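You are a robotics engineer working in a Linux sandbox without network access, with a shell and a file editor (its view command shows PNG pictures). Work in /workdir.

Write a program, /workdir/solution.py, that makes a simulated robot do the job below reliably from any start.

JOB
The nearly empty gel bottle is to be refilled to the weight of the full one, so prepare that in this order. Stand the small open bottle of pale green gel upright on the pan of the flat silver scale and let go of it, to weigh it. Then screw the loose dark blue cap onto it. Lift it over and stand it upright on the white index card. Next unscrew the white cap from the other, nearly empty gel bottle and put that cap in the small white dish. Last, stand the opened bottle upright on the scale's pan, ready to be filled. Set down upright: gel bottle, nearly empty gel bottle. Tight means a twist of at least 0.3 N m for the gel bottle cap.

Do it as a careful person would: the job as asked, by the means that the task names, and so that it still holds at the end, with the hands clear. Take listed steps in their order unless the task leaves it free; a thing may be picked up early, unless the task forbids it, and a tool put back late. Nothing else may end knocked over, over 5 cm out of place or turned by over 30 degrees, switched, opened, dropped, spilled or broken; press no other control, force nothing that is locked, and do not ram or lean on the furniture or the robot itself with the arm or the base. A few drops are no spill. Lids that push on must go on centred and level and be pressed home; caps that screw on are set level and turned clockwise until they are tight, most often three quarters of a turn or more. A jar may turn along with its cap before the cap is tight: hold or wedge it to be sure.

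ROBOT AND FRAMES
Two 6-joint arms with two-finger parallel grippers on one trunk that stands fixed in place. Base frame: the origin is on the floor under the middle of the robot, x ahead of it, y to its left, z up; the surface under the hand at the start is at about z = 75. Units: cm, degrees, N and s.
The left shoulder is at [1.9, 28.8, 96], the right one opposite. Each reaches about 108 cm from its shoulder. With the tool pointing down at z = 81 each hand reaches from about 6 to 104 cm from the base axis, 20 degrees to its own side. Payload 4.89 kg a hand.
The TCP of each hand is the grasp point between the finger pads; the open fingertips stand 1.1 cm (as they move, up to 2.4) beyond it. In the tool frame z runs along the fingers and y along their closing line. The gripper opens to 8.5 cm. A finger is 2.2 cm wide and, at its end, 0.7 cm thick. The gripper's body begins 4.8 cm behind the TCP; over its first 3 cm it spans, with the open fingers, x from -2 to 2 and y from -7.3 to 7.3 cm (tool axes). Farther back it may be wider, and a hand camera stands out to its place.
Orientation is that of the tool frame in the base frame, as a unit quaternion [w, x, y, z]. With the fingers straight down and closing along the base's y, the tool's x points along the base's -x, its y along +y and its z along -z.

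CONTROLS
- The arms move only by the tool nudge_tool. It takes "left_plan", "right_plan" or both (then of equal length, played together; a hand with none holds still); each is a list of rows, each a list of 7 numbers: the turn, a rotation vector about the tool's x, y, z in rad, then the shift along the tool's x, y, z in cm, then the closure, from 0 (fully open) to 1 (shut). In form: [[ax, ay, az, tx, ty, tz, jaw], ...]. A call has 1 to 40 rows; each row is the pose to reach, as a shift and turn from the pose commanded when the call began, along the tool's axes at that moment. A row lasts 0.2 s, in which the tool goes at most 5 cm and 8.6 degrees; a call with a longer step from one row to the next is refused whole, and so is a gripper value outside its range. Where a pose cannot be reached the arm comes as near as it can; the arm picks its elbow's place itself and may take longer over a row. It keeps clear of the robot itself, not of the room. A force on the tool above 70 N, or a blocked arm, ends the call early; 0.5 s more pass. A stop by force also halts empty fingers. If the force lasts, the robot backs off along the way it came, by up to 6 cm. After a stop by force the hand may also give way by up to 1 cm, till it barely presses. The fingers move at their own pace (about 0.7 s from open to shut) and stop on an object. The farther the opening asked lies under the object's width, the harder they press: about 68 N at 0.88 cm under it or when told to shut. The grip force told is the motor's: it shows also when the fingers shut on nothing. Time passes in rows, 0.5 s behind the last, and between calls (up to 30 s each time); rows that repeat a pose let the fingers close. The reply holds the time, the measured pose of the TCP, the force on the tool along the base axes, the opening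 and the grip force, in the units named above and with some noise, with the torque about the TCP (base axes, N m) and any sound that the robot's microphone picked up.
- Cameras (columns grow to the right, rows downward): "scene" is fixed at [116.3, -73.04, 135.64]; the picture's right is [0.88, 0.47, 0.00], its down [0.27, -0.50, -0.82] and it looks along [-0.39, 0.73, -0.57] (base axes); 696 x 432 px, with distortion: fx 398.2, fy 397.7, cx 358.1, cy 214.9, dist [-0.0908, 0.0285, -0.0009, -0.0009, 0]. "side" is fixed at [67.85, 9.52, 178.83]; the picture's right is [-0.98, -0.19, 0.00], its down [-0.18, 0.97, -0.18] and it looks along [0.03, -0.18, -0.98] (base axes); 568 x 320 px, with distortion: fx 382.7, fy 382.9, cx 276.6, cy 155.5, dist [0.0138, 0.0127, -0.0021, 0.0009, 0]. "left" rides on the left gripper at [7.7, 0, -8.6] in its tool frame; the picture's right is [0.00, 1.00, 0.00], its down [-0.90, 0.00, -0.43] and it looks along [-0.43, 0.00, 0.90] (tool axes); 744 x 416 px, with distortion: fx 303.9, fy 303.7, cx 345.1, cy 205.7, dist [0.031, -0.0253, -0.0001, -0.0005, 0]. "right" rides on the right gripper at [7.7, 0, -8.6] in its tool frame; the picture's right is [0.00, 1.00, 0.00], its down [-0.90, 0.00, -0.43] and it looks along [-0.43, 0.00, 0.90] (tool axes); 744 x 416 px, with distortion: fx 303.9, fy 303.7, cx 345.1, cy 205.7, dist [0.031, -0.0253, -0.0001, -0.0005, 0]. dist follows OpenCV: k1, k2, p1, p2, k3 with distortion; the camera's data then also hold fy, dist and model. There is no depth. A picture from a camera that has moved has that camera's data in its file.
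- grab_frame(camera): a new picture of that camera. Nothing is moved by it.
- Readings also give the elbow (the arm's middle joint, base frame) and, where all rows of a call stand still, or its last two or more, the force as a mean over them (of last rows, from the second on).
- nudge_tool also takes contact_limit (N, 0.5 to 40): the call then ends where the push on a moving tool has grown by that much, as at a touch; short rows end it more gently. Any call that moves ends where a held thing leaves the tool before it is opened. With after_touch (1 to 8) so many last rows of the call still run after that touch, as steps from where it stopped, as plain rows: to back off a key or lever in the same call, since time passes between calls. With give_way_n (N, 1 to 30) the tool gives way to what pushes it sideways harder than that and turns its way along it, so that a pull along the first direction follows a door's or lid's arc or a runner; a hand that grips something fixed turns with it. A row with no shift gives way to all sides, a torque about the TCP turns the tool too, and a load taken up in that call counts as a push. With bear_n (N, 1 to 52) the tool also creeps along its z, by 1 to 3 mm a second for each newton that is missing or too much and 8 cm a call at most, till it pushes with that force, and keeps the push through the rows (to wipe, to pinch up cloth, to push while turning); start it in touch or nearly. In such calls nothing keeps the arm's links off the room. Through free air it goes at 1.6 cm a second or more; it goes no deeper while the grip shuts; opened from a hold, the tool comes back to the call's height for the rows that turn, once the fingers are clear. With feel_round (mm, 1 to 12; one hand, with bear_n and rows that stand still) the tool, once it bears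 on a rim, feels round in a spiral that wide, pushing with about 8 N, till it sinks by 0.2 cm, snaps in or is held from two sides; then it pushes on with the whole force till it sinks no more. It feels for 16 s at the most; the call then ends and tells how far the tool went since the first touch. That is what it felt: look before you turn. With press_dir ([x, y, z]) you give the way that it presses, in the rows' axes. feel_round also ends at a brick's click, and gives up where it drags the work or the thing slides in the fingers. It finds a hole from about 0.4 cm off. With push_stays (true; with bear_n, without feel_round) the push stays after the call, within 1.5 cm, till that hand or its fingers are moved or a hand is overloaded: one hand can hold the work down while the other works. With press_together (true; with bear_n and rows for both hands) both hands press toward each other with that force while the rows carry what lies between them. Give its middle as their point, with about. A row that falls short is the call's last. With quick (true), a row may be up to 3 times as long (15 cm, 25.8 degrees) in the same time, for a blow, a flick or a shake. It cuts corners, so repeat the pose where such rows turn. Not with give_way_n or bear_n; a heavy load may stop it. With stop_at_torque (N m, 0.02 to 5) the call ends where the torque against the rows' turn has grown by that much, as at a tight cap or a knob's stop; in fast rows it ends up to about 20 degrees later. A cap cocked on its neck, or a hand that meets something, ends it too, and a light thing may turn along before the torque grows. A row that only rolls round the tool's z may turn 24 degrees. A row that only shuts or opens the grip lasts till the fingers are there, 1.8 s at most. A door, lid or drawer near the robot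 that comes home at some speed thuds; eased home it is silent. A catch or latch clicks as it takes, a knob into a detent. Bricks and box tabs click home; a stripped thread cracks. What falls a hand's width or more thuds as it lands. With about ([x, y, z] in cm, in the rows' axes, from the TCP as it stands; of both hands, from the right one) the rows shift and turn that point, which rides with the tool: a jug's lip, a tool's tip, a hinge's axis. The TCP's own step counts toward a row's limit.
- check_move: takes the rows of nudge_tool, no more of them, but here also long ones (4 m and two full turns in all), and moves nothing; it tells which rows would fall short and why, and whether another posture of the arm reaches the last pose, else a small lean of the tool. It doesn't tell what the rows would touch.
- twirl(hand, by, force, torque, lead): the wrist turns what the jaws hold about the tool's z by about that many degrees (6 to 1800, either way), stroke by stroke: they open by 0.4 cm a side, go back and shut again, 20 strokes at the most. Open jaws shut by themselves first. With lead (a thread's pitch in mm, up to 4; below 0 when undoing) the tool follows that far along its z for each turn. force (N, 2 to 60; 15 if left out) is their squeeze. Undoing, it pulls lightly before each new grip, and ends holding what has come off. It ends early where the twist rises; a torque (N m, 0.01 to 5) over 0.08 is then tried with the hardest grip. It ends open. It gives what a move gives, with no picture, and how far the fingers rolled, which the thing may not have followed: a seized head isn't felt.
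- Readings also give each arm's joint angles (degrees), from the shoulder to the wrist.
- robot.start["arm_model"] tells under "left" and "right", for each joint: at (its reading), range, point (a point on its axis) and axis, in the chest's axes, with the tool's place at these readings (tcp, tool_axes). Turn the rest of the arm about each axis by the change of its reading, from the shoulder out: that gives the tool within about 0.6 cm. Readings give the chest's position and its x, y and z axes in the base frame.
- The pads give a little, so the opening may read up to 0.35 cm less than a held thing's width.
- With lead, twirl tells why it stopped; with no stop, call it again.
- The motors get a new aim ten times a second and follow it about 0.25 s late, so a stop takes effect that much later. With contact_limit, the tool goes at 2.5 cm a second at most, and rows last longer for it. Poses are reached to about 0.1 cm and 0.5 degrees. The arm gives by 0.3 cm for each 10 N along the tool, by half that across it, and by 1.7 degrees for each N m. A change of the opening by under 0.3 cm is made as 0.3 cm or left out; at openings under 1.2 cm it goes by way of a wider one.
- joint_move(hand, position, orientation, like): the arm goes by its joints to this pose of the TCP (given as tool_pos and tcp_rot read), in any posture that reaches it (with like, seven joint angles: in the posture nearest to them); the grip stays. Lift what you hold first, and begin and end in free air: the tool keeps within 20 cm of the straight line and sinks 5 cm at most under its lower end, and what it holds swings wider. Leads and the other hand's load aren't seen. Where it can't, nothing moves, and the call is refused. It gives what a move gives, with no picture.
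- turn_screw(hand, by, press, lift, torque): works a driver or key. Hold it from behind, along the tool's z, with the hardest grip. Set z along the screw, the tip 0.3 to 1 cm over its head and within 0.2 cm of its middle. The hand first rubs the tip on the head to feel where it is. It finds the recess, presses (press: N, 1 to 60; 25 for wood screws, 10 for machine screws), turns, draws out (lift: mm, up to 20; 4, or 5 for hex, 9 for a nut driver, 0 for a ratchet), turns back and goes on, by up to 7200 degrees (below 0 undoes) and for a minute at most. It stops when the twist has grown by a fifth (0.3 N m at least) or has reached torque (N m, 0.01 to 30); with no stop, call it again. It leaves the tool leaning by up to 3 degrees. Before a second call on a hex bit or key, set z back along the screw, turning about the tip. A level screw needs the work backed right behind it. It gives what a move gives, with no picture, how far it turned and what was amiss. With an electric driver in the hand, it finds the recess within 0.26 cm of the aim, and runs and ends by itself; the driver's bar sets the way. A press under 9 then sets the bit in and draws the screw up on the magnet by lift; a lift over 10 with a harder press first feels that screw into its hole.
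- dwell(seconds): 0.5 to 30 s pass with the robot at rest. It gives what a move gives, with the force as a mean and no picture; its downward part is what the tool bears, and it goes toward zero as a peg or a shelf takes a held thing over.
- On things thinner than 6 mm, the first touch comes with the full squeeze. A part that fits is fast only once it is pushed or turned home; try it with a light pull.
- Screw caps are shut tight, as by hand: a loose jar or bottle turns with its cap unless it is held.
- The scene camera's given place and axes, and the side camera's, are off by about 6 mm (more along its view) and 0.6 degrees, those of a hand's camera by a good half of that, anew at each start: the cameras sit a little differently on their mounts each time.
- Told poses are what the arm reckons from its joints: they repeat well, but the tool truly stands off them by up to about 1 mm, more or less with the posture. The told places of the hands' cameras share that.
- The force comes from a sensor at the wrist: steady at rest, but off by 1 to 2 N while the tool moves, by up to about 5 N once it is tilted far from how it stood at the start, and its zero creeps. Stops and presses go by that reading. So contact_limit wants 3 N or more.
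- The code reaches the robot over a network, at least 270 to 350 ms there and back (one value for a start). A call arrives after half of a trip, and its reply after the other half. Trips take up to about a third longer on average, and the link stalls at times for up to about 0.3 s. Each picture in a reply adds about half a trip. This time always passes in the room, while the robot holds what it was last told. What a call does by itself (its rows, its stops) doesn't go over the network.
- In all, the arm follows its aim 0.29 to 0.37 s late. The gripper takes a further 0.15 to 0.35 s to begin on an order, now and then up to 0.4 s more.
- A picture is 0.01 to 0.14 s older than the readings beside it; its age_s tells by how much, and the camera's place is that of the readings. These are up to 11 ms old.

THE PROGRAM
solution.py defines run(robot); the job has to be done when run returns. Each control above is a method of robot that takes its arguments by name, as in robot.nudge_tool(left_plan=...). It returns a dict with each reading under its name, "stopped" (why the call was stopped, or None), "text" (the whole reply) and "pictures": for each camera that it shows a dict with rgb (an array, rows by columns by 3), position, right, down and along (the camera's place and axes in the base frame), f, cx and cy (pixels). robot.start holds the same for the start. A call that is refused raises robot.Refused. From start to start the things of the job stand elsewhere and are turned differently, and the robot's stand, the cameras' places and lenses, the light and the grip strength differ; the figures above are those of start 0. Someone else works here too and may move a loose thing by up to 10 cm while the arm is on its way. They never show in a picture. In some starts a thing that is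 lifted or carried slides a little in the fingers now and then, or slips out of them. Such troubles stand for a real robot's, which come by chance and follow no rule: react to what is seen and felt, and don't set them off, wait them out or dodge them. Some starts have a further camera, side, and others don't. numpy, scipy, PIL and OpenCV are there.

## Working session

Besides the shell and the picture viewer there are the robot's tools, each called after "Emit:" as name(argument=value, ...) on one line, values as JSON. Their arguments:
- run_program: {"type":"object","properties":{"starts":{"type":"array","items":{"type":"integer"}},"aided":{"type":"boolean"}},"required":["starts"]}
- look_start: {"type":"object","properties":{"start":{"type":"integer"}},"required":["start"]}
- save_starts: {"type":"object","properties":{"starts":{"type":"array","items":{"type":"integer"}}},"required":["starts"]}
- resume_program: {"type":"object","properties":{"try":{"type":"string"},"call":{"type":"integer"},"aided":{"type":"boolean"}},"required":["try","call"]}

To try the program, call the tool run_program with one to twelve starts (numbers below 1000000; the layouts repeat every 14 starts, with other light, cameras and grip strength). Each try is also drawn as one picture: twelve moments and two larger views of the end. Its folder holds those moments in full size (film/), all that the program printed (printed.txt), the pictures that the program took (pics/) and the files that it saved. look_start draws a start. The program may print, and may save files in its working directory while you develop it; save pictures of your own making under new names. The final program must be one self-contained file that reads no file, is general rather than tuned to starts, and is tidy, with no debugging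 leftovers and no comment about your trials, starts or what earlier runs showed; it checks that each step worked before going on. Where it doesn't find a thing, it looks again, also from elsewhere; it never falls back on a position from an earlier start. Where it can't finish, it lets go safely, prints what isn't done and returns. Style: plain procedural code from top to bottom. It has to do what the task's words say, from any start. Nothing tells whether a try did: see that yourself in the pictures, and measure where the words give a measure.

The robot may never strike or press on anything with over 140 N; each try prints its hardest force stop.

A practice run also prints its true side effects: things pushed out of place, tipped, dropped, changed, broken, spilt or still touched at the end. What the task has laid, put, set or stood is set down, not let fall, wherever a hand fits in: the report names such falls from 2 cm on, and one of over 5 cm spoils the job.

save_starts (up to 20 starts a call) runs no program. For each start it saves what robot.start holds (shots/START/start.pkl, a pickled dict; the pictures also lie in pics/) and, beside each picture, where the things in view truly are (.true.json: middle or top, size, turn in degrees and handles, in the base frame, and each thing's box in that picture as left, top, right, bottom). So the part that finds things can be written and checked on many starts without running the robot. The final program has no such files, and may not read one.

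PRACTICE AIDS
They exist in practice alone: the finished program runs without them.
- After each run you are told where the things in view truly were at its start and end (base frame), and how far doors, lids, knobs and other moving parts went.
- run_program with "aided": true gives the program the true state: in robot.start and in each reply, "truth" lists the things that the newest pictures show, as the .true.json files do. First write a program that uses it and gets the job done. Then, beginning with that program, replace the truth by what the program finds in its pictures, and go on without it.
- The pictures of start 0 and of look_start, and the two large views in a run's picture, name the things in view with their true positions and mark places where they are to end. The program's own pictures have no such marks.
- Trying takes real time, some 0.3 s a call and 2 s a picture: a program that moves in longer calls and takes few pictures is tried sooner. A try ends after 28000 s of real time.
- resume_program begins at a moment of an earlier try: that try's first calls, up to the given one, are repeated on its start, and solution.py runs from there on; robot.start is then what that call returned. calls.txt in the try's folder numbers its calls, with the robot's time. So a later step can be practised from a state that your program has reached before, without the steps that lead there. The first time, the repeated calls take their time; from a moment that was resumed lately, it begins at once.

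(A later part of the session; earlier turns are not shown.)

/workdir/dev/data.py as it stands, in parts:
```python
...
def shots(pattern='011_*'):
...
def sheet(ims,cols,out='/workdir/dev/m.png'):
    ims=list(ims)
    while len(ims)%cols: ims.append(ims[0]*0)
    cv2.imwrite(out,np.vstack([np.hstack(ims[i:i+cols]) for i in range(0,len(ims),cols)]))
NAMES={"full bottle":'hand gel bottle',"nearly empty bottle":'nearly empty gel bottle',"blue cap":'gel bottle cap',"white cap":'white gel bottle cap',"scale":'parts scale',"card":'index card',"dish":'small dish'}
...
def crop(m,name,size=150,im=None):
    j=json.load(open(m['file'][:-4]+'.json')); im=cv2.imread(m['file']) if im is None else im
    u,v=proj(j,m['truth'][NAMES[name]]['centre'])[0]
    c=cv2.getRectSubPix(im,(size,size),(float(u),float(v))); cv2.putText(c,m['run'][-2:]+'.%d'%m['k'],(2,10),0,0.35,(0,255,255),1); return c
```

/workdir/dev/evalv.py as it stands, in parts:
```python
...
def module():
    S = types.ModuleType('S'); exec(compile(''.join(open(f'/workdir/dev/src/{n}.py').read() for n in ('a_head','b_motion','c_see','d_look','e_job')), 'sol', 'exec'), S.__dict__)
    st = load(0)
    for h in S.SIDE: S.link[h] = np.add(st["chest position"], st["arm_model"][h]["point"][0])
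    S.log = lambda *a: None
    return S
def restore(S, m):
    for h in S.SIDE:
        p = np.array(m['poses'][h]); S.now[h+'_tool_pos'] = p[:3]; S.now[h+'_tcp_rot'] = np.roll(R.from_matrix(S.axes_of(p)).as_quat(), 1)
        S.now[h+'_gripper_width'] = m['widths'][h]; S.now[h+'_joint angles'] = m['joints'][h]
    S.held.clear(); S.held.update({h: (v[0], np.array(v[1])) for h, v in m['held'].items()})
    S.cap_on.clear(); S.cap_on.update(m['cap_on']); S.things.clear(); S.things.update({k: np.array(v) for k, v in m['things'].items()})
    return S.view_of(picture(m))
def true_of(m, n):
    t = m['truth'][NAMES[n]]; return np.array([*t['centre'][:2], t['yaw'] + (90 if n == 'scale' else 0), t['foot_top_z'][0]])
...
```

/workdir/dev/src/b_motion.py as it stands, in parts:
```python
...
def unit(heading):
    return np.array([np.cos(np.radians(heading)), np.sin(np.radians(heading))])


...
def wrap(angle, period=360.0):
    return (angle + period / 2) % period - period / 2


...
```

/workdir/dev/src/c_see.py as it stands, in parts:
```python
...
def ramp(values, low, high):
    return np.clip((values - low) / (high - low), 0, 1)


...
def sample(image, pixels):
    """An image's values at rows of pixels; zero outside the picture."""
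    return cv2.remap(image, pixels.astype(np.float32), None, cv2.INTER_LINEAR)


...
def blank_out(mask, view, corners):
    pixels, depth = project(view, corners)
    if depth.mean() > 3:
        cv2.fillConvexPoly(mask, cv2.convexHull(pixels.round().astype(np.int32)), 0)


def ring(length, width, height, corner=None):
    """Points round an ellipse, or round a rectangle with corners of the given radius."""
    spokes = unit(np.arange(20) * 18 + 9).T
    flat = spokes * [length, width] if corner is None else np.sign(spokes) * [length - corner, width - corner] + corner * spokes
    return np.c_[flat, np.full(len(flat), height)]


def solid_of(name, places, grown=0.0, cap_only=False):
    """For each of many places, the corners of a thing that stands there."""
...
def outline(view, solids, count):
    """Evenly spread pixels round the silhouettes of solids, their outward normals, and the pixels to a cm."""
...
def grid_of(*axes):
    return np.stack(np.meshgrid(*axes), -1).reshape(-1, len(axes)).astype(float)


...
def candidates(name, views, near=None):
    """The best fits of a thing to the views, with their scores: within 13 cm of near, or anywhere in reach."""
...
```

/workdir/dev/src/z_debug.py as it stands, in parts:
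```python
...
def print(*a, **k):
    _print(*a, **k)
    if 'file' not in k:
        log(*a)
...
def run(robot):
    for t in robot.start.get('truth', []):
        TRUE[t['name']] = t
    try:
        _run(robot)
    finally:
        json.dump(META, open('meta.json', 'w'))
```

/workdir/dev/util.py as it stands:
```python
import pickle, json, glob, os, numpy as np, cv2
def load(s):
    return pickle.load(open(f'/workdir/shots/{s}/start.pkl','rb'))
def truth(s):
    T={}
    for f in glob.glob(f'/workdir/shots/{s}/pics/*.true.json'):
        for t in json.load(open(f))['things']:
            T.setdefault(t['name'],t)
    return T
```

```bash
cd /workdir && cat dev/evalv.py dev/data.py dev/show.sh; ls runs; cat dev/mock.py | head -150
```

```text
import sys, types, time, pickle; sys.path.insert(0,'/workdir/dev')
from data import *
from util import load
from scipy.spatial.transform import Rotation as R
def module():
    S = types.ModuleType('S'); exec(compile(''.join(open(f'/workdir/dev/src/{n}.py').read() for n in ('a_head','b_motion','c_see','d_look','e_job')), 'sol', 'exec'), S.__dict__)
    st = load(0)
    for h in S.SIDE: S.link[h] = np.add(st["chest position"], st["arm_model"][h]["point"][0])
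    S.log = lambda *a: None
    return S
def restore(S, m):
    for h in S.SIDE:
        p = np.array(m['poses'][h]); S.now[h+'_tool_pos'] = p[:3]; S.now[h+'_tcp_rot'] = np.roll(R.from_matrix(S.axes_of(p)).as_quat(), 1)
        S.now[h+'_gripper_width'] = m['widths'][h]; S.now[h+'_joint angles'] = m['joints'][h]
    S.held.clear(); S.held.update({h: (v[0], np.array(v[1])) for h, v in m['held'].items()})
    S.cap_on.clear(); S.cap_on.update(m['cap_on']); S.things.clear(); S.things.update({k: np.array(v) for k, v in m['things'].items()})
    return S.view_of(picture(m))
def true_of(m, n):
    t = m['truth'][NAMES[n]]; return np.array([*t['centre'][:2], t['yaw'] + (90 if n == 'scale' else 0), t['foot_top_z'][0]])
def one_run(run):
    S = module(); ms = shots(run); out = []
    def note(kind, m, n, fits, dt):
        t = true_of(m, n); d = [np.linalg.norm(f[1][:2]-t[:2]) for f in fits]
        wrong = max([f[0] for f, x in zip(fits, d) if x > 2] + [0]); right = [f for f, x in zip(fits, d) if x <= 2]
        r = right[0] if right else (0, fits[0][1]); e = r[1][:2]-t[:2]; h = m['poses'][m['camera']][3]
        out.append(dict(kind=kind, run=run, k=m['k'], name=n, score=r[0], wrong=wrong, err=np.array([e@S.unit(h), e@S.unit(h+90)]), dyaw=S.wrap(r[1][2]-t[2], 180), dt=dt, cam=m['camera'], place=fits[0][1]))
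    if MODE in ('all', 'survey'):
        views = [restore(S, m) for m in ms[:3]]; S.things.clear()
        for n in (S.SCALE, S.CARD, S.DISH, S.BLUE, S.EMPTY, S.FULL):
            t0 = time.time(); fits = S.candidates(n, views); note('survey', ms[2], n, fits, time.time()-t0); S.things[n] = fits[0][1]
    for m in ms[3:] if MODE in ('all', 'near') else []:
        view = restore(S, m)
        for n, _, near, _ in m.get('asked', []):
            if near is None or (ONLY and ONLY not in n): continue
            t0 = time.time(); fits = S.candidates(n, [view], np.array(near)); st = m['stack']
            kind = ('side' if m['poses'][m['camera']][4] < -40 else 'hover' if 'lower_onto' in st else 'loaded' if m['held'] else 'inspect') + (' on' if true_of(m, n)[3] > 75.1 else '') + (' capped' if n in m['cap_on'] else '')
            note(kind, m, n, fits, time.time()-t0)
    return out
MODE = sys.argv[1] if len(sys.argv) > 1 else 'all'; ONLY = sys.argv[2] if len(sys.argv) > 2 else ''
if __name__ == '__main__':
    from multiprocessing import Pool
    cv2.setNumThreads(1)
    runs = sorted({m['run'] for p in os.environ.get('RUNS', '011_*').split() for m in shots(p)})
    with Pool(2) as p: res = sum(p.map(one_run, runs, chunksize=1), [])
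    pickle.dump(res, open('/workdir/dev/res.pkl', 'wb'))
    for key in sorted({(r['name'], r['kind']) for r in res}):
        rs = [r for r in res if (r['name'], r['kind']) == key]; g = lambda k: np.array([r[k] for r in rs]); e = g('err'); ok = g('score') > 0
        worst = min(rs, key=lambda r: r['score']-r['wrong'])
        print('%-12s %-17s n=%2d score %.2f/%.2f wrong %.2f/%.2f bad %d | err %5.2f %5.2f max %.2f | yaw %2.0f/%2.0f | %.1fs worst %s.%d %.2f %.2f' % (key[0][-12:], key[1], len(rs), g('score').min(), np.median(g('score')), np.median(g('wrong')), g('wrong').max(), (g('wrong') >= g('score')).sum(),
              *(e[ok].mean(0) if ok.any() else (0, 0)), np.linalg.norm(e[ok], axis=1).max() if ok.any() else 0, *((np.median(abs(g('dyaw')[ok])), abs(g('dyaw')[ok]).max()) if ok.any() and 'cap' not in key[0] and key[0] != 'dish' else (0, 0)), g('dt').mean(), worst['run'][-2:], worst['k'], worst['score'], worst['wrong']))
import json, glob, numpy as np, cv2, os
def shots(pattern='011_*'):
    out=[]
    for d in sorted(glob.glob('/workdir/runs/'+pattern)):
        if not os.path.exists(d+'/meta.json'): continue
        M=json.load(open(d+'/meta.json')); F=[f for f in sorted(glob.glob(d+'/pics/*.png')) if '/000_' not in f]
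        assert len(M)==len(F),(d,len(M),len(F))
        for k,(m,f) in enumerate(zip(M,F)):
            m.update(file=f,run=d.split('/')[-1],k=k); out.append(m)
    return out
def picture(m):
    j=json.load(open(m['file'][:-4]+'.json')); j['rgb']=cv2.imread(m['file'])[:,:,::-1].copy(); return j
def sheet(ims,cols,out='/workdir/dev/m.png'):
    ims=list(ims)
    while len(ims)%cols: ims.append(ims[0]*0)
    cv2.imwrite(out,np.vstack([np.hstack(ims[i:i+cols]) for i in range(0,len(ims),cols)]))
NAMES={"full bottle":'hand gel bottle',"nearly empty bottle":'nearly empty gel bottle',"blue cap":'gel bottle cap',"white cap":'white gel bottle cap',"scale":'parts scale',"card":'index card',"dish":'small dish'}
def proj(j,P):
    d=np.atleast_2d(P)-j['position']; z=d@j['along']; return np.c_[j['cx']+j['f']*(d@j['right'])/z, j['cy']+j['f']*(d@j['down'])/z]
def crop(m,name,size=150,im=None):
    j=json.load(open(m['file'][:-4]+'.json')); im=cv2.imread(m['file']) if im is None else im
    u,v=proj(j,m['truth'][NAMES[name]]['centre'])[0]
    c=cv2.getRectSubPix(im,(size,size),(float(u),float(v))); cv2.putText(c,m['run'][-2:]+'.%d'%m['k'],(2,10),0,0.35,(0,255,255),1); return c
#!/bin/bash
for d in runs/$1_start*; do echo "== ${d#*start}"; grep -v "battery\|DONE\|carry\|spot\|set down\|STOP twirl\|pinch\|holder\|job is" $d/log.txt | grep -v "load.*tilt [01]$" | sed "s/{'stopped': 'the twist at the wrist rose to the torque asked for'/TW/; s/{'stopped': 'it has come off its thread and is still held'/OFF/; s/, 'fingers rolled'//; s/, 'strokes.*//; s/  */ /g" | cut -c1-170 | tr '\n' '|' | cut -c1-${2:-900}; echo; done
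002_start2
003_start2
004_start2
005_start2
006_start2
007_start4
008_start2
009_start2
010_start0
010_start10
010_start6
010_start7
011_start14
011_start15
011_start17
011_start18
011_start19
011_start20
011_start21
011_start22
011_start23
011_start24
011_start25
011_start26
"""Kinematic stand-in for the robot: checks the planning without real time."""
import sys, types, copy, numpy as np, io, contextlib
sys.path.insert(0, '/workdir/dev')
from util import load, truth
from scipy.spatial.transform import Rotation as R
SRC = ''.join(open(f'/workdir/dev/src/{n}.py').read() for n in ('a_head', 'b_motion', 'c_aided', 'd_look', 'e_job'))
class Robot:
    class Refused(Exception): pass
    def __init__(s, start, S, seed, trouble):
        s.S = S; s.rng = np.random.default_rng(seed); s.start = {k: v for k, v in load(start).items() if k != 'pictures'}
        T = truth(start); s.obj = {}
        T.setdefault('gel bottle cap', dict(centre={4: (87, -21), 7: (87, -11), 8: (87, -16)}.get(start, (77, -11)), yaw=0, foot_top_z=[75]))
        for k, n in S.NAMES.items():
            t = T[n]; s.obj[k] = np.array([*t['centre'][:2], t['yaw'] + (90 if k == S.SCALE else 0), t['foot_top_z'][0]], float)
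        s.washer = T.get('large steel washer')
        s.on = {S.WHITE: S.EMPTY}; s.clock = 0; s.calls = 0; s.pics = 0; s.notes = []; s.grip = {}; s.high = 0
        s.p = {h: np.array(s.start[h + '_tool_pos'], float) for h in S.SIDE}
        s.R = {h: R.from_quat(np.roll(s.start[h + '_tcp_rot'], -1)).as_matrix() for h in S.SIDE}
        s.w = {h: 8.5 for h in S.SIDE}; s.f = {h: 0 for h in S.SIDE}; s.flip = False; s.force = np.zeros(3)
        s.move = (s.rng.choice([S.FULL, S.EMPTY, S.BLUE, S.CARD, S.DISH]), s.rng.uniform(12, 28)) if trouble else None
        s.start['truth'] = s.truth()
    def truth(s):
        S = s.S
        out = [dict(name=S.NAMES[k], centre=[o[0], o[1], o[3] + 1], yaw=o[2] - (90 if k == S.SCALE else 0), tilt=0, foot_top_z=[o[3], o[3] + 2]) for k, o in s.obj.items()]
        return out + ([s.washer] if s.washer else [])
    def reply(s, stopped=None, **more):
        s.calls += 1; s.clock += 1.0; r = dict(clock=s.clock, stopped=stopped, text='', truth=s.truth(), **more)
        for h in s.S.SIDE:
            r.update({h + '_tool_pos': s.p[h].tolist(), h + '_tcp_rot': np.roll(R.from_matrix(s.R[h]).as_quat(), 1).tolist(), h + '_gripper_width': s.w[h], h + '_grasp_force': s.f[h],
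                      h + '_joint angles': [0, 0, 0, 0, 0, -50 if h == 'left' and s.flip else 90, 0], h + '_wrist_force': s.force.tolist()})
        return r
    def pose(s, h):
        a = s.R[h]; hd = s.S.heading_of([a[1, 1], -a[0, 1]])
        return np.r_[s.p[h], hd, np.degrees(np.arctan2(a[:2, 2] @ s.S.unit(hd), -a[2, 2]))]
    def surface(s, k):
        S = s.S; o = s.obj[k]; z = 75
        for n, top in ((S.SCALE, 76.8), (S.CARD, 75.15), (S.DISH, 75.7)):
            d = o[:2] - s.obj[n][:2]
            if abs(d @ S.unit(s.obj[n][2])) < S.SIZE[n][0] and abs(d @ S.unit(s.obj[n][2] + 90)) < S.SIZE[n][1]: z = max(z, top)
        if k in (S.BLUE, S.WHITE):
            for b in (S.FULL, S.EMPTY):
                d = np.linalg.norm(o[:2] - s.obj[b][:2])
                if d < 2: z = s.obj[b][3] + (8.0 if d < 0.12 else 8.9)
        return z
    def jaws(s, h, opening):
        S = s.S
        if h in s.grip:
            if opening > s.w[h]:
                k = s.grip.pop(h)[0]; fall = s.obj[k][3] - s.surface(k)
                if fall > 0.3 and k not in s.on: s.notes.append(f'fall {k} {fall:.1f}')
                if k not in s.on:
                    s.obj[k][3] = s.surface(k)
                    if s.obj[k][3] > 80: s.on[k] = S.FULL
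            else: return
        best = None
        for k in (S.BLUE, S.WHITE, S.FULL, S.EMPTY):
            o = s.obj[k]; top = 7.2 if k in (S.FULL, S.EMPTY) else 2.0
            c = s.R[h].T @ (np.r_[o[:2], np.clip(s.p[h][2] - 1.4, o[3], o[3] + top)] - s.p[h])
            w = 2.3
            if top > 3:
                a = np.radians(o[2] - s.pose(h)[3]); w = 2 * np.hypot(1.9 * np.sin(a), 1.25 * np.cos(a))
            if abs(c[0]) < 1.3 and abs(c[1]) < s.w[h] / 2 and -1.5 < c[2] < 2.3 and opening < w <= s.w[h] + 0.01 and (best is None or w > best[1]): best = k, w, c
        if best:
            k, w, c = best; s.obj[k][:2] -= (s.R[h][:, 1] * c[1])[:2]; s.w[h] = w; s.f[h] = 50
            s.grip[h] = (k, s.R[h].T @ (s.obj[k][[0, 1, 3]] - s.p[h]), s.obj[k][2] - s.pose(h)[3])
        else: s.w[h] = opening; s.f[h] = 0
    def check(s, h):
        S = s.S; pose = s.pose(h)[None]; fl = h == 'left' and s.flip
        st, roll, _ = S.arm_layout(h, pose, fl)
        if st[0] > 1.0 or abs(roll[0]) > 176: s.notes.append(f'reach {h} {pose[0].round()}')
        keep = dict(S.things); S.things.clear(); S.things.update({k: o for k, o in s.obj.items() if k not in s.on and k not in [g[0] for hh, g in s.grip.items() if hh == h]})
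        c, r = S.balls_of(h, pose, s.w[h], fl)
        for k, o in S.things.items():
            if k != S.CARD and np.linalg.norm(o[:2] - pose[0, :2]) > (2.6 if k != S.SCALE else 8):
                g = (S.distance_to(k, c) - r).min()
                if g < -0.1: s.notes.append(f'hit {h} {k}')
        S.things.clear(); S.things.update(keep)
        if (c[0, :20, 2] - r[:20]).min() < 75 - 0.2: s.notes.append(f'table {h} {pose[0].round()}')
        o = 'left' if h == 'right' else 'right'
        c2, r2 = S.balls_of(o, s.pose(o)[None], s.w[o], o == 'left' and s.flip)
        if (np.linalg.norm(c[0, :, None] - c2[0], axis=-1) - r[:, None] - r2).min() < -0.3: s.notes.append('arms')
        if s.move and np.linalg.norm(s.obj[s.move[0]][[0, 1, 3]] - s.p[h]) < s.move[1]:
            k = s.move[0]; s.move = None; pts = np.array([o[:2] for o in s.obj.values()])
            for _ in range(200):
                new = s.obj[k][:2] + s.rng.uniform(3, 10) * S.unit(s.rng.uniform(0, 360))
                keep = dict(S.things); S.things.clear(); S.things.update(s.obj)
                ok = all(S.distance_to(n, np.r_[new, 75]) > S.SIZE[k][0] + 2 for n in s.obj if n != k and n not in s.on) and pts[:, 0].min() - 2 < new[0] < pts[:, 0].max() + 2
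                S.things.clear(); S.things.update(keep)
                if ok: s.obj[k][:2] = new; s.notes.append(f'(moved {k})'); break
    def sync(s):
        for h, (k, foot, yaw) in s.grip.items():
            if k not in s.on: s.obj[k][[0, 1, 3]] = s.p[h] + s.R[h] @ foot; s.obj[k][2] = s.pose(h)[3] + yaw
        for k, b in s.on.items(): s.obj[k] = s.obj[b] + [0, 0, 0, 7.6]
    def nudge_tool(s, left_plan=None, right_plan=None, contact_limit=None, bear_n=None, feel_round=None, **k):
        h = 'left' if left_plan else 'right'; rows = np.array(left_plan or right_plan); p0, R0 = s.p[h].copy(), s.R[h].copy(); S = s.S
        if len(rows) > 40: raise s.Refused('rows')
        full = np.r_[np.zeros((1, 7)), rows]; d = np.diff(full, axis=0)
        if np.linalg.norm(d[:, 3:6], axis=1).max() > 5 or np.degrees(np.linalg.norm(d[:, :3], axis=1).max()) > 8.6 or not (0 <= rows[:, 6].min() and rows[:, 6].max() <= 1): raise s.Refused('step')
        if feel_round:
            o = s.obj[s.grip[h][0]]; b = s.obj[S.FULL]; s.p[h] += np.r_[b[:2] - o[:2], b[3] + 8 - o[3]]; s.sync(); s.clock += 8; return s.reply('felt')
        s.jaws(h, 8.5 * (1 - rows[0, 6])); s.force = np.zeros(3)
        for row in rows:
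            s.p[h] = p0 + R0 @ row[3:6]; s.R[h] = R0 @ R.from_rotvec(row[:3]).as_matrix(); s.clock += 0.2; s.sync(); s.check(h)
            if h in s.grip and s.grip[h][0] not in s.on:
                k = s.grip[h][0]; under = s.surface(k) - s.obj[k][3]
                if -under > 4: s.high += 0.2
                if under > 0.02 and contact_limit:
                    s.p[h][2] += under; s.sync(); return s.reply('the push rose as much as was asked')
                if k == S.BLUE and 0.3 < under < 1 and not contact_limit: s.force = -20 * np.r_[s.obj[k][:2] - s.obj[S.FULL][:2], 0]
                elif under > 0.3: s.notes.append(f'press {k}')
        return s.reply()
    def grab_frame(s, camera):
        s.pics += 1; r = s.reply(pictures={camera: {}}); s.clock -= 0.5; return r
    def dwell(s, seconds):
        s.clock += seconds; return s.reply()
    def joint_move(s, hand, position, orientation, like):
        s.p[hand] = np.array(position); s.R[hand] = R.from_quat(np.roll(orientation, -1)).as_matrix(); s.flip = like[5] < 0; s.clock += 3; return s.reply()
    def twirl(s, hand, by, force, torque, lead):
        s.clock += 45; pose = s.pose(hand); R0 = s.R[hand]
        for a in range(0, 360, 15):
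            s.R[hand] = R0 @ R.from_euler('z', a, degrees=True).as_matrix(); n = len(s.notes); s.check(hand); s.notes[n:] = ['twirl ' + x for x in s.notes[n:] if 'reach' not in x]
        s.R[hand] = R0
        if by > 0: return s.reply('the twist at the wrist rose', **{'fingers rolled': 500.0})
        k = min(s.on, key=lambda k: np.linalg.norm(s.obj[k][:2] - pose[:2])); del s.on[k]; s.obj[k][3] += 0.6; s.p[hand][2] += 0.6; s.jaws(hand, 1.9)
        return s.reply('it has come off its thread and is still held', **{'fingers rolled': -570.0})
def trial(start, seed=0, trouble=False, verbose=False):
    S = types.ModuleType('S'); exec(compile(SRC, 'sol', 'exec'), S.__dict__)
    S.RNG = np.random.default_rng(seed); S.BIAS = {h: S.RNG.normal(0, 0.2, 3) for h in S.SIDE}
    r = Robot(start, S, seed, trouble); np.set_printoptions(precision=1, suppress=True, linewidth=200)
    if r.washer: S.TRUE['large steel washer'] = r.washer
    S.log = lambda *a: print('[%4.0f]' % r.clock, *a)
    buf = io.StringIO()
    with contextlib.redirect_stdout(sys.stdout if verbose else buf): S.run(r)
    lines = buf.getvalue().replace("] carry", "]  carry").split('\n'); o = r.obj
    d = [np.linalg.norm(o[a][:2] - o[b][:2] - (1.8 * S.unit(o[b][2]) if b == S.SCALE else 0)) for a, b in ((S.FULL, S.CARD), (S.WHITE, S.DISH), (S.EMPTY, S.SCALE))]
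    print(start, seed, f't={r.clock:.0f} calls={r.calls} pics={r.pics} high={r.high:.0f} carries={sum("carry" in l for l in lines)}', np.round(d, 1), list(dict.fromkeys(r.notes))[:6], [l for l in lines if l.startswith(('Setback', 'Not done'))][:4], flush=True)
if __name__ == '__main__':
    if sys.argv[1] == 'all':
        from multiprocessing import Pool
        seeds = range(int(sys.argv[2]), int(sys.argv[3]))
        with Pool(2) as p: p.starmap(trial, [(st, 100 * sd + st, sd > 0) for sd in seeds for st in range(14)], chunksize=1)
    else: trial(int(sys.argv[1]), int(sys.argv[2]), int(sys.argv[2]) >= 100, True)
```

```bash
cd /workdir && cat > dev/ov.py <<'EOF'
"""overlay: python3 dev/ov.py out.png size name run.k [run.k ...]"""
import sys; sys.path.insert(0,'/workdir/dev')
args=sys.argv[1:]; sys.argv=sys.argv[:1]
from evalv import *
S=module()
size=int(args[0]); name=[n for n in NAMES if args[1] in n][0]; ims=[]
for rk in args[2:]:
    r,k=rk.split('.'); m=[x for x in shots('*_start'+r) if x['k']==int(k)][-1]
    view=restore(S,m); im=cv2.imread(m['file']); im2=im.copy()
    im2[view['clear']==0]//=2
    near=[a[2] for a in m.get('asked',[]) if a[0]==name and a[2] is not None]
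    fits=S.candidates(name,[view],np.array(near[0]) if near else None)
    for i,(s,p) in enumerate(fits[:2]):
        pts=S.outline(view,S.solid_of(name,p[None]),48)[0][0]
        for q in pts: cv2.circle(im2,tuple(int(round(x)) for x in q),0,[(0,0,255),(255,0,0)][i],-1)
    print(rk,[(round(s,2),np.round(p-true_of(m,name),1).tolist()) for s,p in fits[:2]])
    if size: ims+= [cv2.resize(crop(m,name,size,x),(300,300),interpolation=cv2.INTER_CUBIC) for x in (im,im2)]
    else: ims+=[im2]
sheet(ims,6 if size else 2)
EOF
export OMP_NUM_THREADS=1 OPENBLAS_NUM_THREADS=1
python3 - <<'EOF'
import pickle,numpy as np
res=pickle.load(open('/workdir/dev/res.pkl','rb'))
for r in res:
    if r['wrong']>=r['score']-0.08: print(r['name'],r['kind'],r['run'][-2:]+'.%d'%r['k'],'%.2f %.2f'%(r['score'],r['wrong']))
print([ (r['run'][-2:]+'.%d'%r['k'],round(r['dyaw'])) for r in res if r['name']=='nearly empty bottle' and r['kind']=='inspect capped'])
EOF
```

```text
white cap inspect on 14.26 0.00 0.56
scale loaded 15.6 0.89 0.87
white cap inspect on 15.26 0.43 0.46
nearly empty bottle hover 15.28 0.58 0.79
scale loaded 17.6 0.70 0.75
full bottle hover on 17.9 0.71 0.65
scale loaded 17.27 0.70 0.75
white cap inspect on 18.26 0.00 0.49
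card survey 19.2 0.00 0.47
scale loaded 19.6 0.52 0.47
full bottle hover on 19.9 0.73 0.68
white cap inspect on 19.26 0.43 0.51
scale loaded 20.6 0.46 0.51
scale loaded 20.27 0.50 0.47
blue cap survey 21.2 0.20 0.21
scale loaded 21.7 0.47 0.41
full bottle hover on 21.12 0.59 0.61
white cap inspect on 21.28 0.00 0.60
nearly empty bottle hover 21.30 0.58 0.52
scale loaded 21.31 0.47 0.50
white cap inspect on 22.26 0.56 0.66
white cap inspect on 23.33 0.44 0.45
scale loaded 23.37 0.46 0.55
scale loaded 24.6 0.49 0.75
scale loaded 24.29 0.49 0.64
full bottle hover on 25.9 0.58 0.54
white cap inspect on 25.26 0.48 0.54
card loaded 26.16 0.78 0.82
nearly empty bottle hover 26.26 0.57 0.63
[('14.19', -18), ('15.19', 34), ('17.19', -36), ('18.19', -38), ('19.19', 15), ('20.19', -25), ('21.21', -47), ('22.19', -26), ('23.26', 18), ('24.19', -47), ('25.19', 3), ('26.19', 3)]
```

```bash
cd /workdir && export OMP_NUM_THREADS=1 OPENBLAS_NUM_THREADS=1 && python3 dev/ov.py 110 empty 14.19 15.19 17.19 18.19 19.19 20.19 21.21 22.19 24.19
```

```text
14.19 [(np.float64(0.96), [0.2, 0.5, -17.5, 0.0]), (np.float64(0.32), [2.4, 11.1, -17.5, 0.0])]
15.19 [(np.float64(0.93), [-0.1, -0.1, -145.5, 0.0]), (np.float64(0.37), [10.7, -1.8, -40.5, 0.0])]
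17.19 [(np.float64(0.94), [0.3, 0.1, -36.0, 0.0]), (np.float64(0.28), [1.5, 12.1, 84.0, 0.0])]
18.19 [(np.float64(0.93), [0.2, -0.5, 142.0, 0.0]), (np.float64(0.9), [0.2, -0.5, 314.5, 0.0])]
19.19 [(np.float64(0.97), [0.2, -0.4, 195.0, 0.0]), (np.float64(0.34), [10.4, 1.5, 292.5, 0.0])]
20.19 [(np.float64(0.94), [0.2, -0.3, 155.0, 0.0]), (np.float64(0.5), [-0.4, -0.5, 42.5, 0.0])]
21.21 [(np.float64(0.94), [0.2, -0.2, -47.0, 0.0]), (np.float64(0.47), [-0.4, -0.3, -122.0, 0.0])]
22.19 [(np.float64(0.95), [-0.4, -0.3, -26.0, 0.0]), (np.float64(0.46), [-1.0, -0.2, 4.0, 0.0])]
24.19 [(np.float64(0.96), [-0.1, 0.0, -47.0, 0.0]), (np.float64(0.56), [0.3, 0.1, 5.5, 0.0])]
```

View /workdir/dev/m.png

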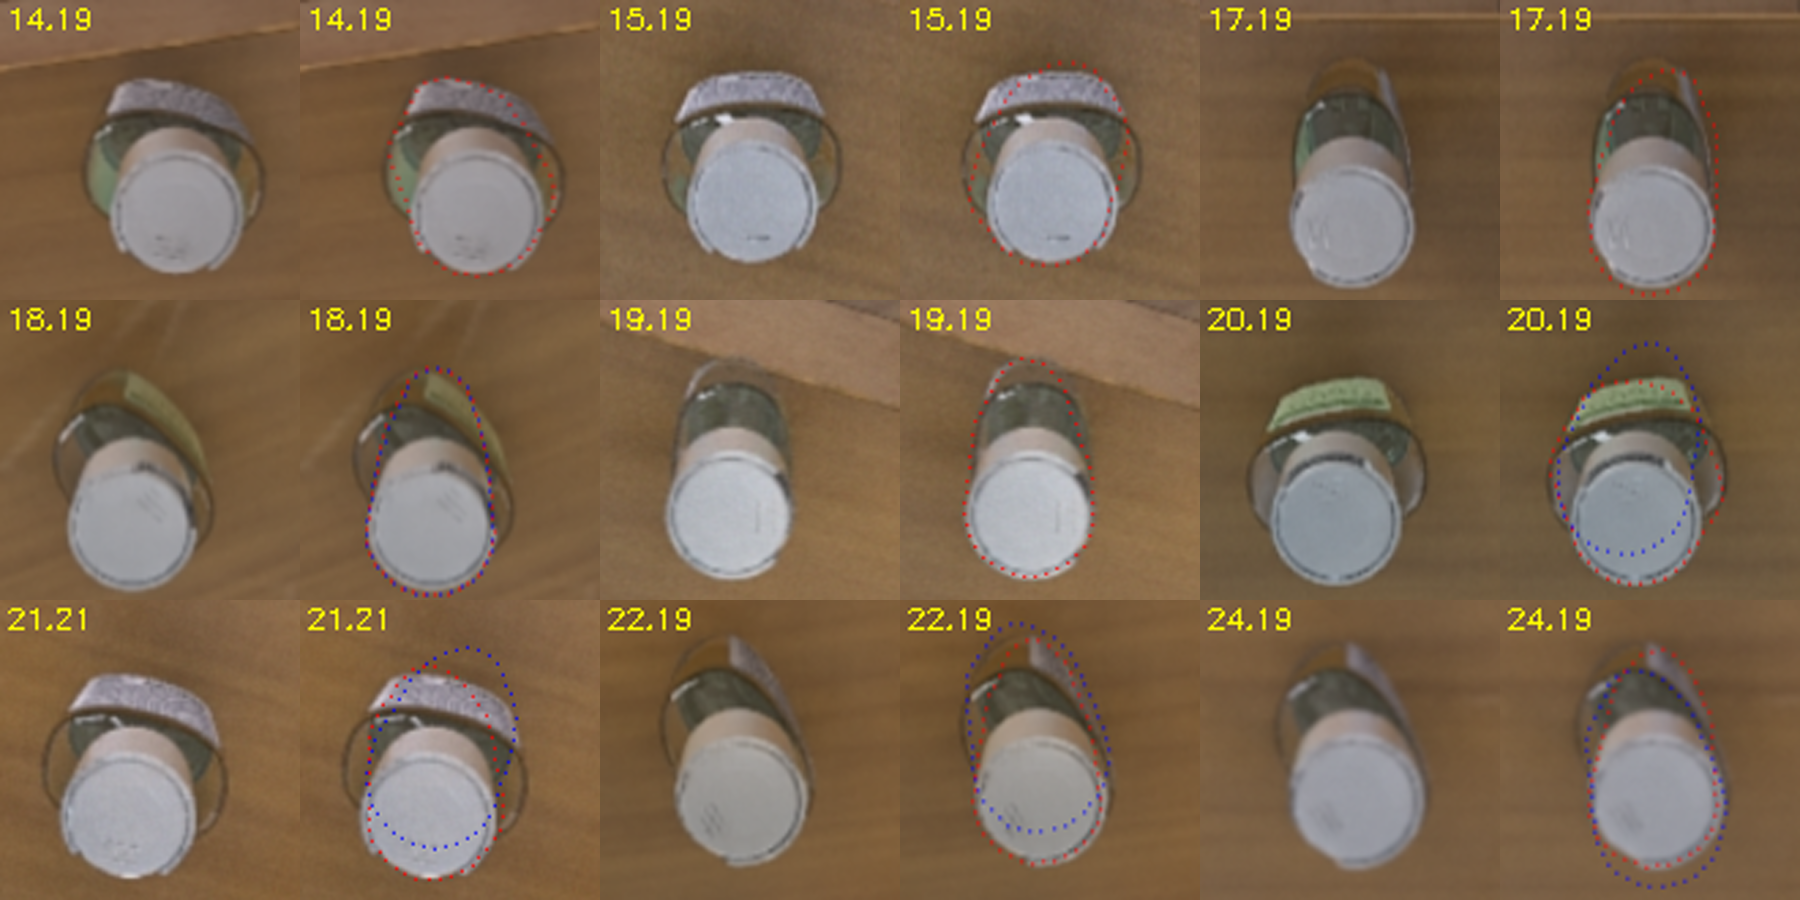

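```bash
cd /workdir && export OMP_NUM_THREADS=1 OPENBLAS_NUM_THREADS=1 && python3 dev/ov.py 130 full 14.3 15.4 17.4 18.4 19.4 20.4 21.12 17.9 25.9 | sed 's/np.float64//g'; cp dev/m.png dev/m1.png; python3 dev/ov.py 130 white 14.26 15.26 18.26 19.26 21.28 22.26 23.33 25.26 17.25| sed 's/np.float64//g'
```

```text
14.3 [((0.61), [-5.6, 30.2, 112.0, 1.8]), ((0.58), [-5.6, 36.0, 52.0, 1.8])]
15.4 [((0.89), [0.1, -0.2, 183.0, 0.0]), ((0.43), [3.6, -9.9, 138.0, 0.2])]
17.4 [((0.97), [0.2, 0.2, 179.5, 0.0]), ((0.57), [8.7, -4.0, 179.5, 0.4])]
18.4 [((0.96), [0.6, -0.1, -175.0, 0.0]), ((0.96), [0.6, -0.1, -175.0, 0.0])]
19.4 [((0.85), [0.5, -0.1, 164.0, 0.0]), ((0.36), [-6.4, 10.9, 6.5, 1.8])]
20.4 [((0.91), [-0.2, 0.0, 177.0, 0.0]), ((0.6), [0.2, -0.1, 139.5, 0.0])]
21.12 [((0.61), [-9.7, 0.0, 67.5, 0.0]), ((0.61), [2.0, 0.3, 30.0, 0.0])]
17.9 [((0.71), [0.2, 0.1, -0.5, 0.0]), ((0.65), [2.0, -0.0, -38.0, 0.0])]
25.9 [((0.58), [-0.0, -0.0, 175.5, 0.0]), ((0.54), [-9.9, -0.9, 228.0, 0.0])]
14.26 [((0.56), [2.5, -1.0, 53.0, 0.0]), ((0.45), [-1.4, -1.5, 53.0, 0.0])]
15.26 [((0.46), [0.3, -2.7, -82.0, 0.0]), ((0.46), [0.3, -2.7, -82.0, 0.0])]
18.26 [((0.49), [-0.4, 2.7, -72.0, 0.0]), ((0.45), [0.4, -2.5, -72.0, 0.0])]
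19.26 [((0.51), [-1.1, -2.1, 175.0, 0.0]), ((0.46), [-0.6, -2.4, 175.0, 0.0])]
21.28 [((0.6), [2.3, -0.6, 24.0, 0.0]), ((0.49), [-0.7, -2.7, 24.0, 0.0])]
22.26 [((0.66), [-4.8, 10.8, -14.0, 1.4]), ((0.56), [-0.1, 0.4, -14.0, 0.0])]
23.33 [((0.45), [-0.6, 3.3, 142.0, 0.0]), ((0.44), [1.6, 0.1, 142.0, 0.0])]
25.26 [((0.54), [-1.6, -1.8, 149.0, 0.0]), ((0.52), [-0.9, -2.2, 149.0, 0.0])]
17.25 [((0.58), [0.0, 0.6, -23.0, 0.0]), ((0.4), [-1.9, -1.6, -23.0, 0.0])]
```

View /workdir/dev/m1.png

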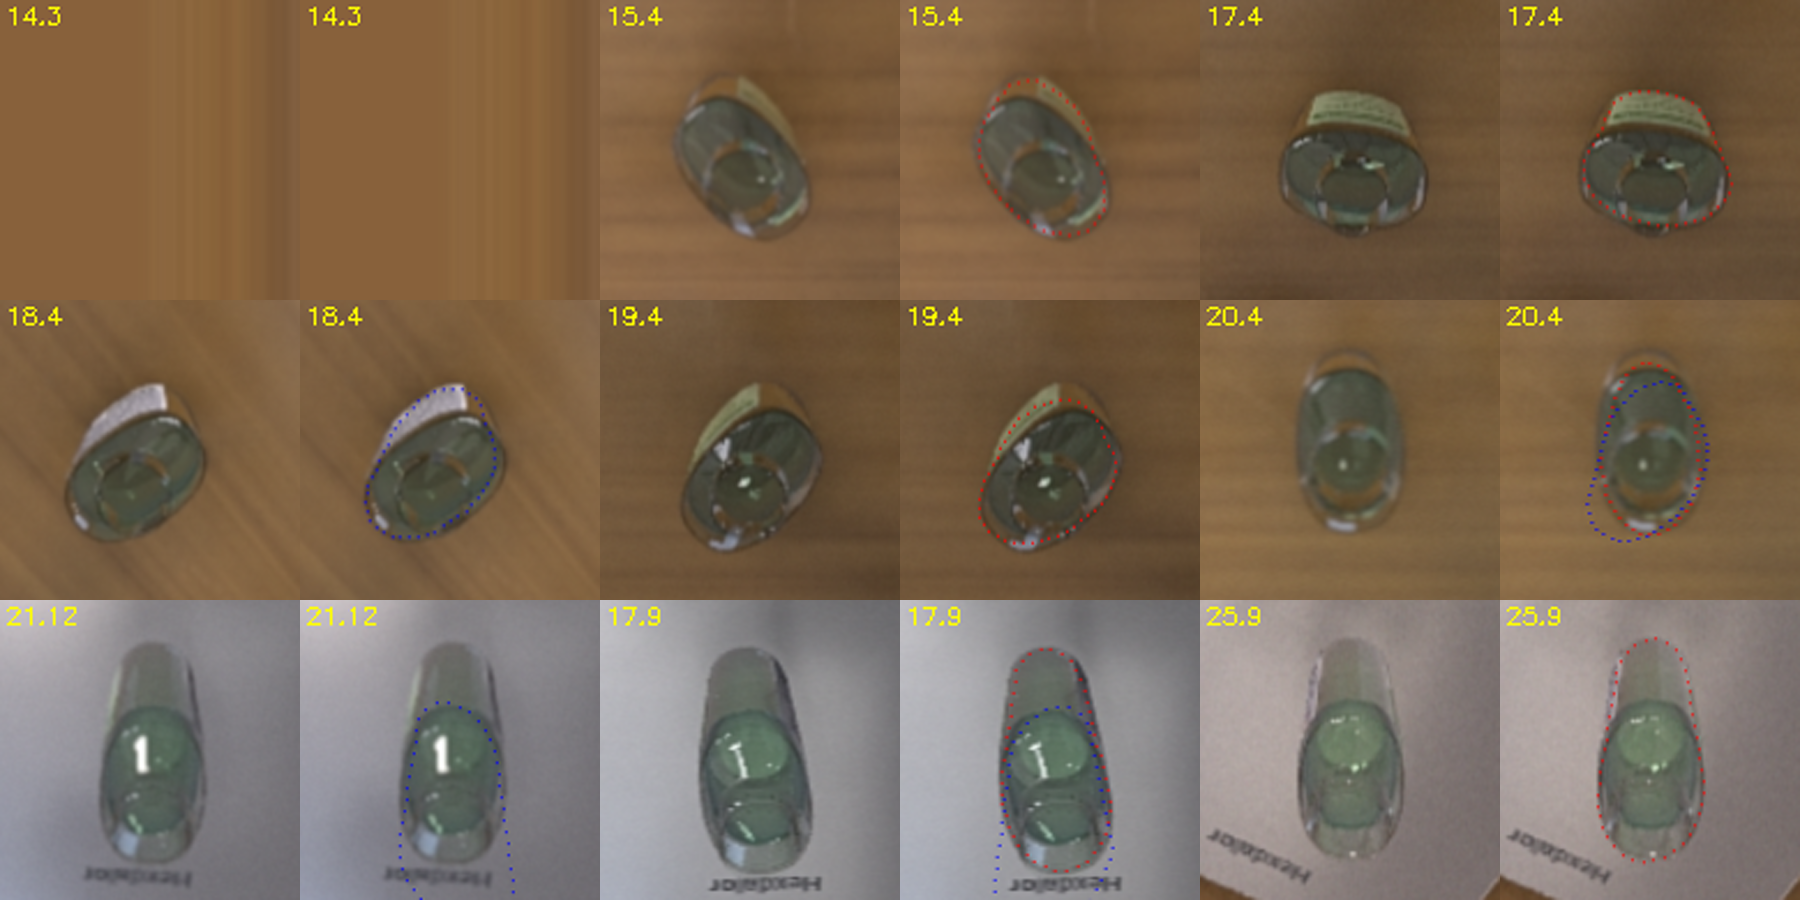

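View /workdir/dev/m.png

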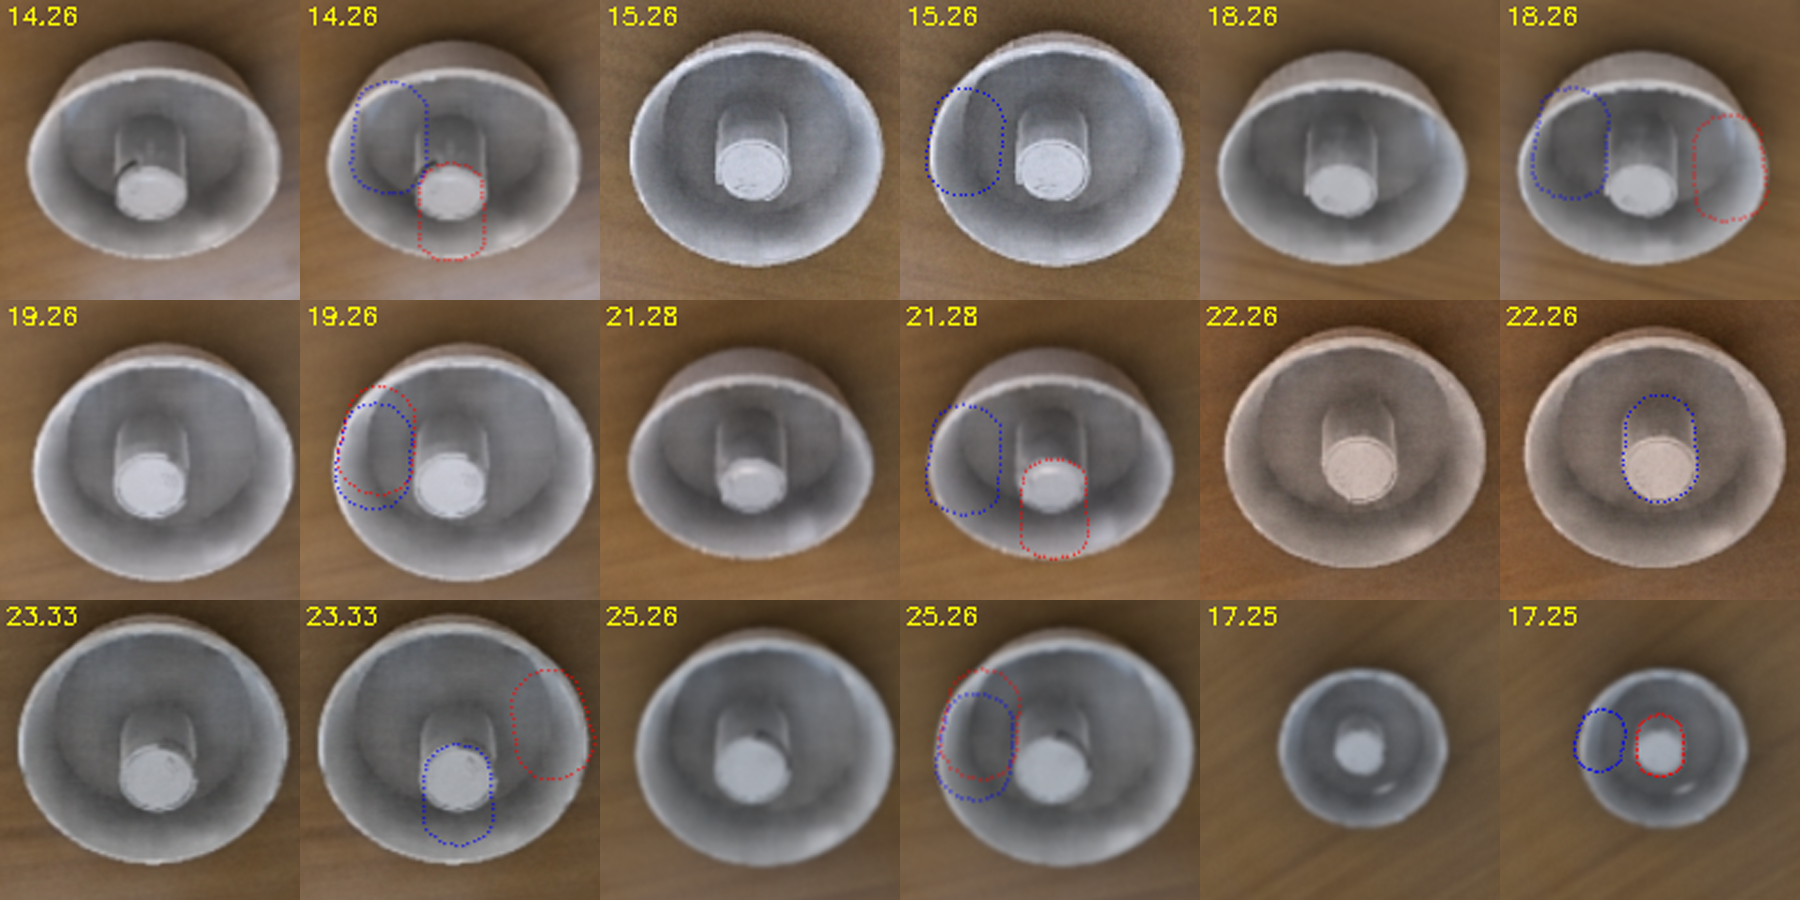

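```bash
cd /workdir && export OMP_NUM_THREADS=1 OPENBLAS_NUM_THREADS=1 && cat > dev/yawtest.py <<'EOF'
import sys; sys.path.insert(0,'/workdir/dev'); sys.argv=sys.argv[:1]
from evalv import *
S=module(); res=pickle.load(open('/workdir/dev/res.pkl','rb')); ms={(m['run'],m['k']):m for m in shots()}
cases=[]
for r in res:
    if 'bottle' in r['name'] and r['kind'].split()[0] in('inspect','hover') and r['score']>r['wrong']:
        m=ms[r['run'],r['k']]; v=restore(S,m); mask=v['clear'].copy()
        if r['name'] in m['cap_on']: S.blank_out(mask,v,S.solid_of(r['name'],r['place'][None],0.05,True)[0])
        cases.append((r,v,mask,true_of(m,r['name'])))
def turned(points,places):
    cos,sin=S.unit(places[:,2:3])
    return np.stack([cos*points[:,0]-sin*points[:,1],sin*points[:,0]+cos*points[:,1],0*cos+points[:,2]],-1)+places[:,None,[0,1,3]]
for (L,W,Z,band,mode) in [(1.9,1.25,6.9,.12,0),(1.9,1.25,7.2,.12,0),(1.9,1.25,6.6,.12,0),(1.85,1.2,7.2,.12,0),(1.9,1.25,6.9,.18,0),(1.9,1.25,6.9,.12,1),(1.9,1.25,7.2,.12,1),(1.9,1.25,7.2,.18,1),(1.9,1.25,7.5,.12,1)]:
    out={}
    for r,v,mask,t in cases:
        sh=np.arange(-3,4)*0.08
        places=r['place']+S.grid_of(sh,sh,np.arange(0,180,5),[0])
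        pts,nr,sc=S.outline(v,turned(S.ring(L,W,Z),places),40); reach=np.maximum(band*sc,1.5)*nr
        i,c,o=[S.sample(v['colours'][...,0].copy(),pts+k*reach) for k in(-1,0,1)]; cl=S.sample(mask,pts-reach)*S.sample(mask,pts+reach)
        f=S.ramp(np.minimum(i,o)-c,0,0.1) if mode==0 else S.ramp(o-c,0,.2)*0.5+0.5*S.ramp(np.minimum(i,o)-c,-0.02,0.08)
        s=(f*cl).sum(1)/np.maximum(cl.sum(1),15); p=places[np.argmax(s)]
        out.setdefault((r['name'][:4],r['kind']),[]).append((abs(S.wrap(p[2]-t[2],180)),s.max()))
    print(L,W,Z,band,mode,' '.join('%s:%2.0f/%2.0f(%.2f)'%(k[0][0]+''.join(w[0] for w in k[1].split()),np.median(np.array(x)[:,0]),np.max(np.array(x)[:,0]),np.median(np.array(x)[:,1])) for k,x in sorted(out.items())))
EOF
python3 dev/yawtest.py
```

```text
1.9 1.25 6.9 0.12 0 fh: 8/26(0.22) fhc: 5/17(0.41) fho: 8/22(0.23) fi: 8/22(0.31) fic:18/22(0.41) fio:11/18(0.28) fioc:10/22(0.42) nh: 8/20(0.22) nhc: 5/73(0.35) nic: 8/27(0.47) nio: 6/11(0.36)
1.9 1.25 7.2 0.12 0 fh: 6/49(0.21) fhc: 5/17(0.41) fho: 5/26(0.22) fi: 6/12(0.32) fic:16/22(0.41) fio:11/22(0.28) fioc:13/18(0.41) nh: 7/15(0.22) nhc: 6/87(0.36) nic:11/27(0.45) nio: 9/14(0.32)
1.9 1.25 6.6 0.12 0 fh: 6/16(0.22) fhc: 2/10(0.42) fho: 8/17(0.25) fi: 7/19(0.29) fic:11/17(0.41) fio:11/18(0.28) fioc:13/34(0.44) nh: 6/19(0.22) nhc: 7/88(0.33) nic: 9/19(0.46) nio: 4/16(0.38)
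1.85 1.2 7.2 0.12 0 fh: 8/41(0.19) fhc: 7/26(0.39) fho:10/17(0.23) fi:11/19(0.29) fic:16/17(0.43) fio:10/22(0.29) fioc: 8/22(0.43) nh: 8/14(0.20) nhc:10/87(0.34) nic: 8/27(0.44) nio: 6/19(0.31)
1.9 1.25 6.9 0.18 0 fh: 6/21(0.32) fhc: 6/20(0.58) fho:10/18(0.33) fi: 7/14(0.42) fic:18/22(0.49) fio: 8/18(0.34) fioc:11/30(0.49) nh: 9/20(0.32) nhc: 7/63(0.51) nic: 6/22(0.60) nio: 4/16(0.41)
1.9 1.25 6.9 0.12 1 fh: 8/21(0.30) fhc: 5/17(0.49) fho: 6/12(0.41) fi: 4/16(0.40) fic:18/22(0.52) fio: 3/12(0.49) fioc:10/18(0.60) nh:10/20(0.26) nhc: 7/72(0.42) nic: 8/27(0.51) nio: 6/16(0.50)
1.9 1.25 7.2 0.12 1 fh: 8/46(0.30) fhc: 6/20(0.48) fho: 3/12(0.40) fi: 4/19(0.42) fic: 4/ 4(0.52) fio: 4/12(0.49) fioc: 9/16(0.61) nh: 7/15(0.26) nhc: 9/88(0.40) nic: 8/23(0.52) nio: 4/14(0.50)
1.9 1.25 7.2 0.18 1 fh: 8/64(0.38) fhc: 5/18(0.56) fho: 3/15(0.49) fi: 6/19(0.49) fic: 6/10(0.60) fio: 2/12(0.57) fioc:12/26(0.68) nh: 5/20(0.35) nhc:10/78(0.53) nic: 5/22(0.65) nio: 2/10(0.59)
1.9 1.25 7.5 0.12 1 fh: 7/49(0.26) fhc: 5/17(0.40) fho: 4/28(0.35) fi: 6/16(0.40) fic: 6/10(0.53) fio: 2/20(0.49) fioc: 9/16(0.60) nh: 6/14(0.25) nhc:12/83(0.37) nic: 4/ 8(0.56) nio: 2/10(0.46)
```

```bash
cd /workdir && export OMP_NUM_THREADS=1 OPENBLAS_NUM_THREADS=1 && python3 - <<'EOF'
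src=open('/workdir/dev/yawtest.py').read().split('for (L,W,Z')[0]
exec(src)
cs=[c for c in cases if c[0]['kind'].startswith('inspect')]
print(len(cs))
for Z in (6.6,7.0,7.4):
  for L in (1.8,1.9,2.0,2.1):
    row=[]
    for W in (1.15,1.25,1.35,1.45):
      tot=[]
      for r,v,mask,t in cs:
        sh=np.arange(-4,5)*0.07
        p0=r['place'].copy(); p0[2]=t[2]
        places=p0+S.grid_of(sh,sh,[0],[0])
        pts,nr,sc=S.outline(v,turned(S.ring(L,W,Z),places),40); reach=np.maximum(0.12*sc,1.5)*nr
        i,c,o=[S.sample(v['colours'][...,0].copy(),pts+k*reach) for k in(-1,0,1)]; cl=S.sample(mask,pts-reach)*S.sample(mask,pts+reach)
        f=S.ramp(np.minimum(i,o)-c,0,0.1)
        tot.append(((f*cl).sum(1)/np.maximum(cl.sum(1),15)).max())
      row.append(np.mean(tot))
    print(Z,L,np.round(row,2))
EOF
```

```text
62
6.6 1.8 [0.33 0.33 0.3  0.25]
6.6 1.9 [0.33 0.33 0.31 0.26]
6.6 2.0 [0.34 0.34 0.32 0.26]
6.6 2.1 [0.33 0.34 0.31 0.26]
7.0 1.8 [0.32 0.31 0.28 0.23]
7.0 1.9 [0.33 0.33 0.3  0.25]
7.0 2.0 [0.34 0.33 0.3  0.25]
7.0 2.1 [0.33 0.33 0.31 0.25]
7.4 1.8 [0.3  0.31 0.26 0.22]
7.4 1.9 [0.33 0.33 0.28 0.24]
7.4 2.0 [0.33 0.33 0.29 0.24]
7.4 2.1 [0.32 0.32 0.28 0.24]
```

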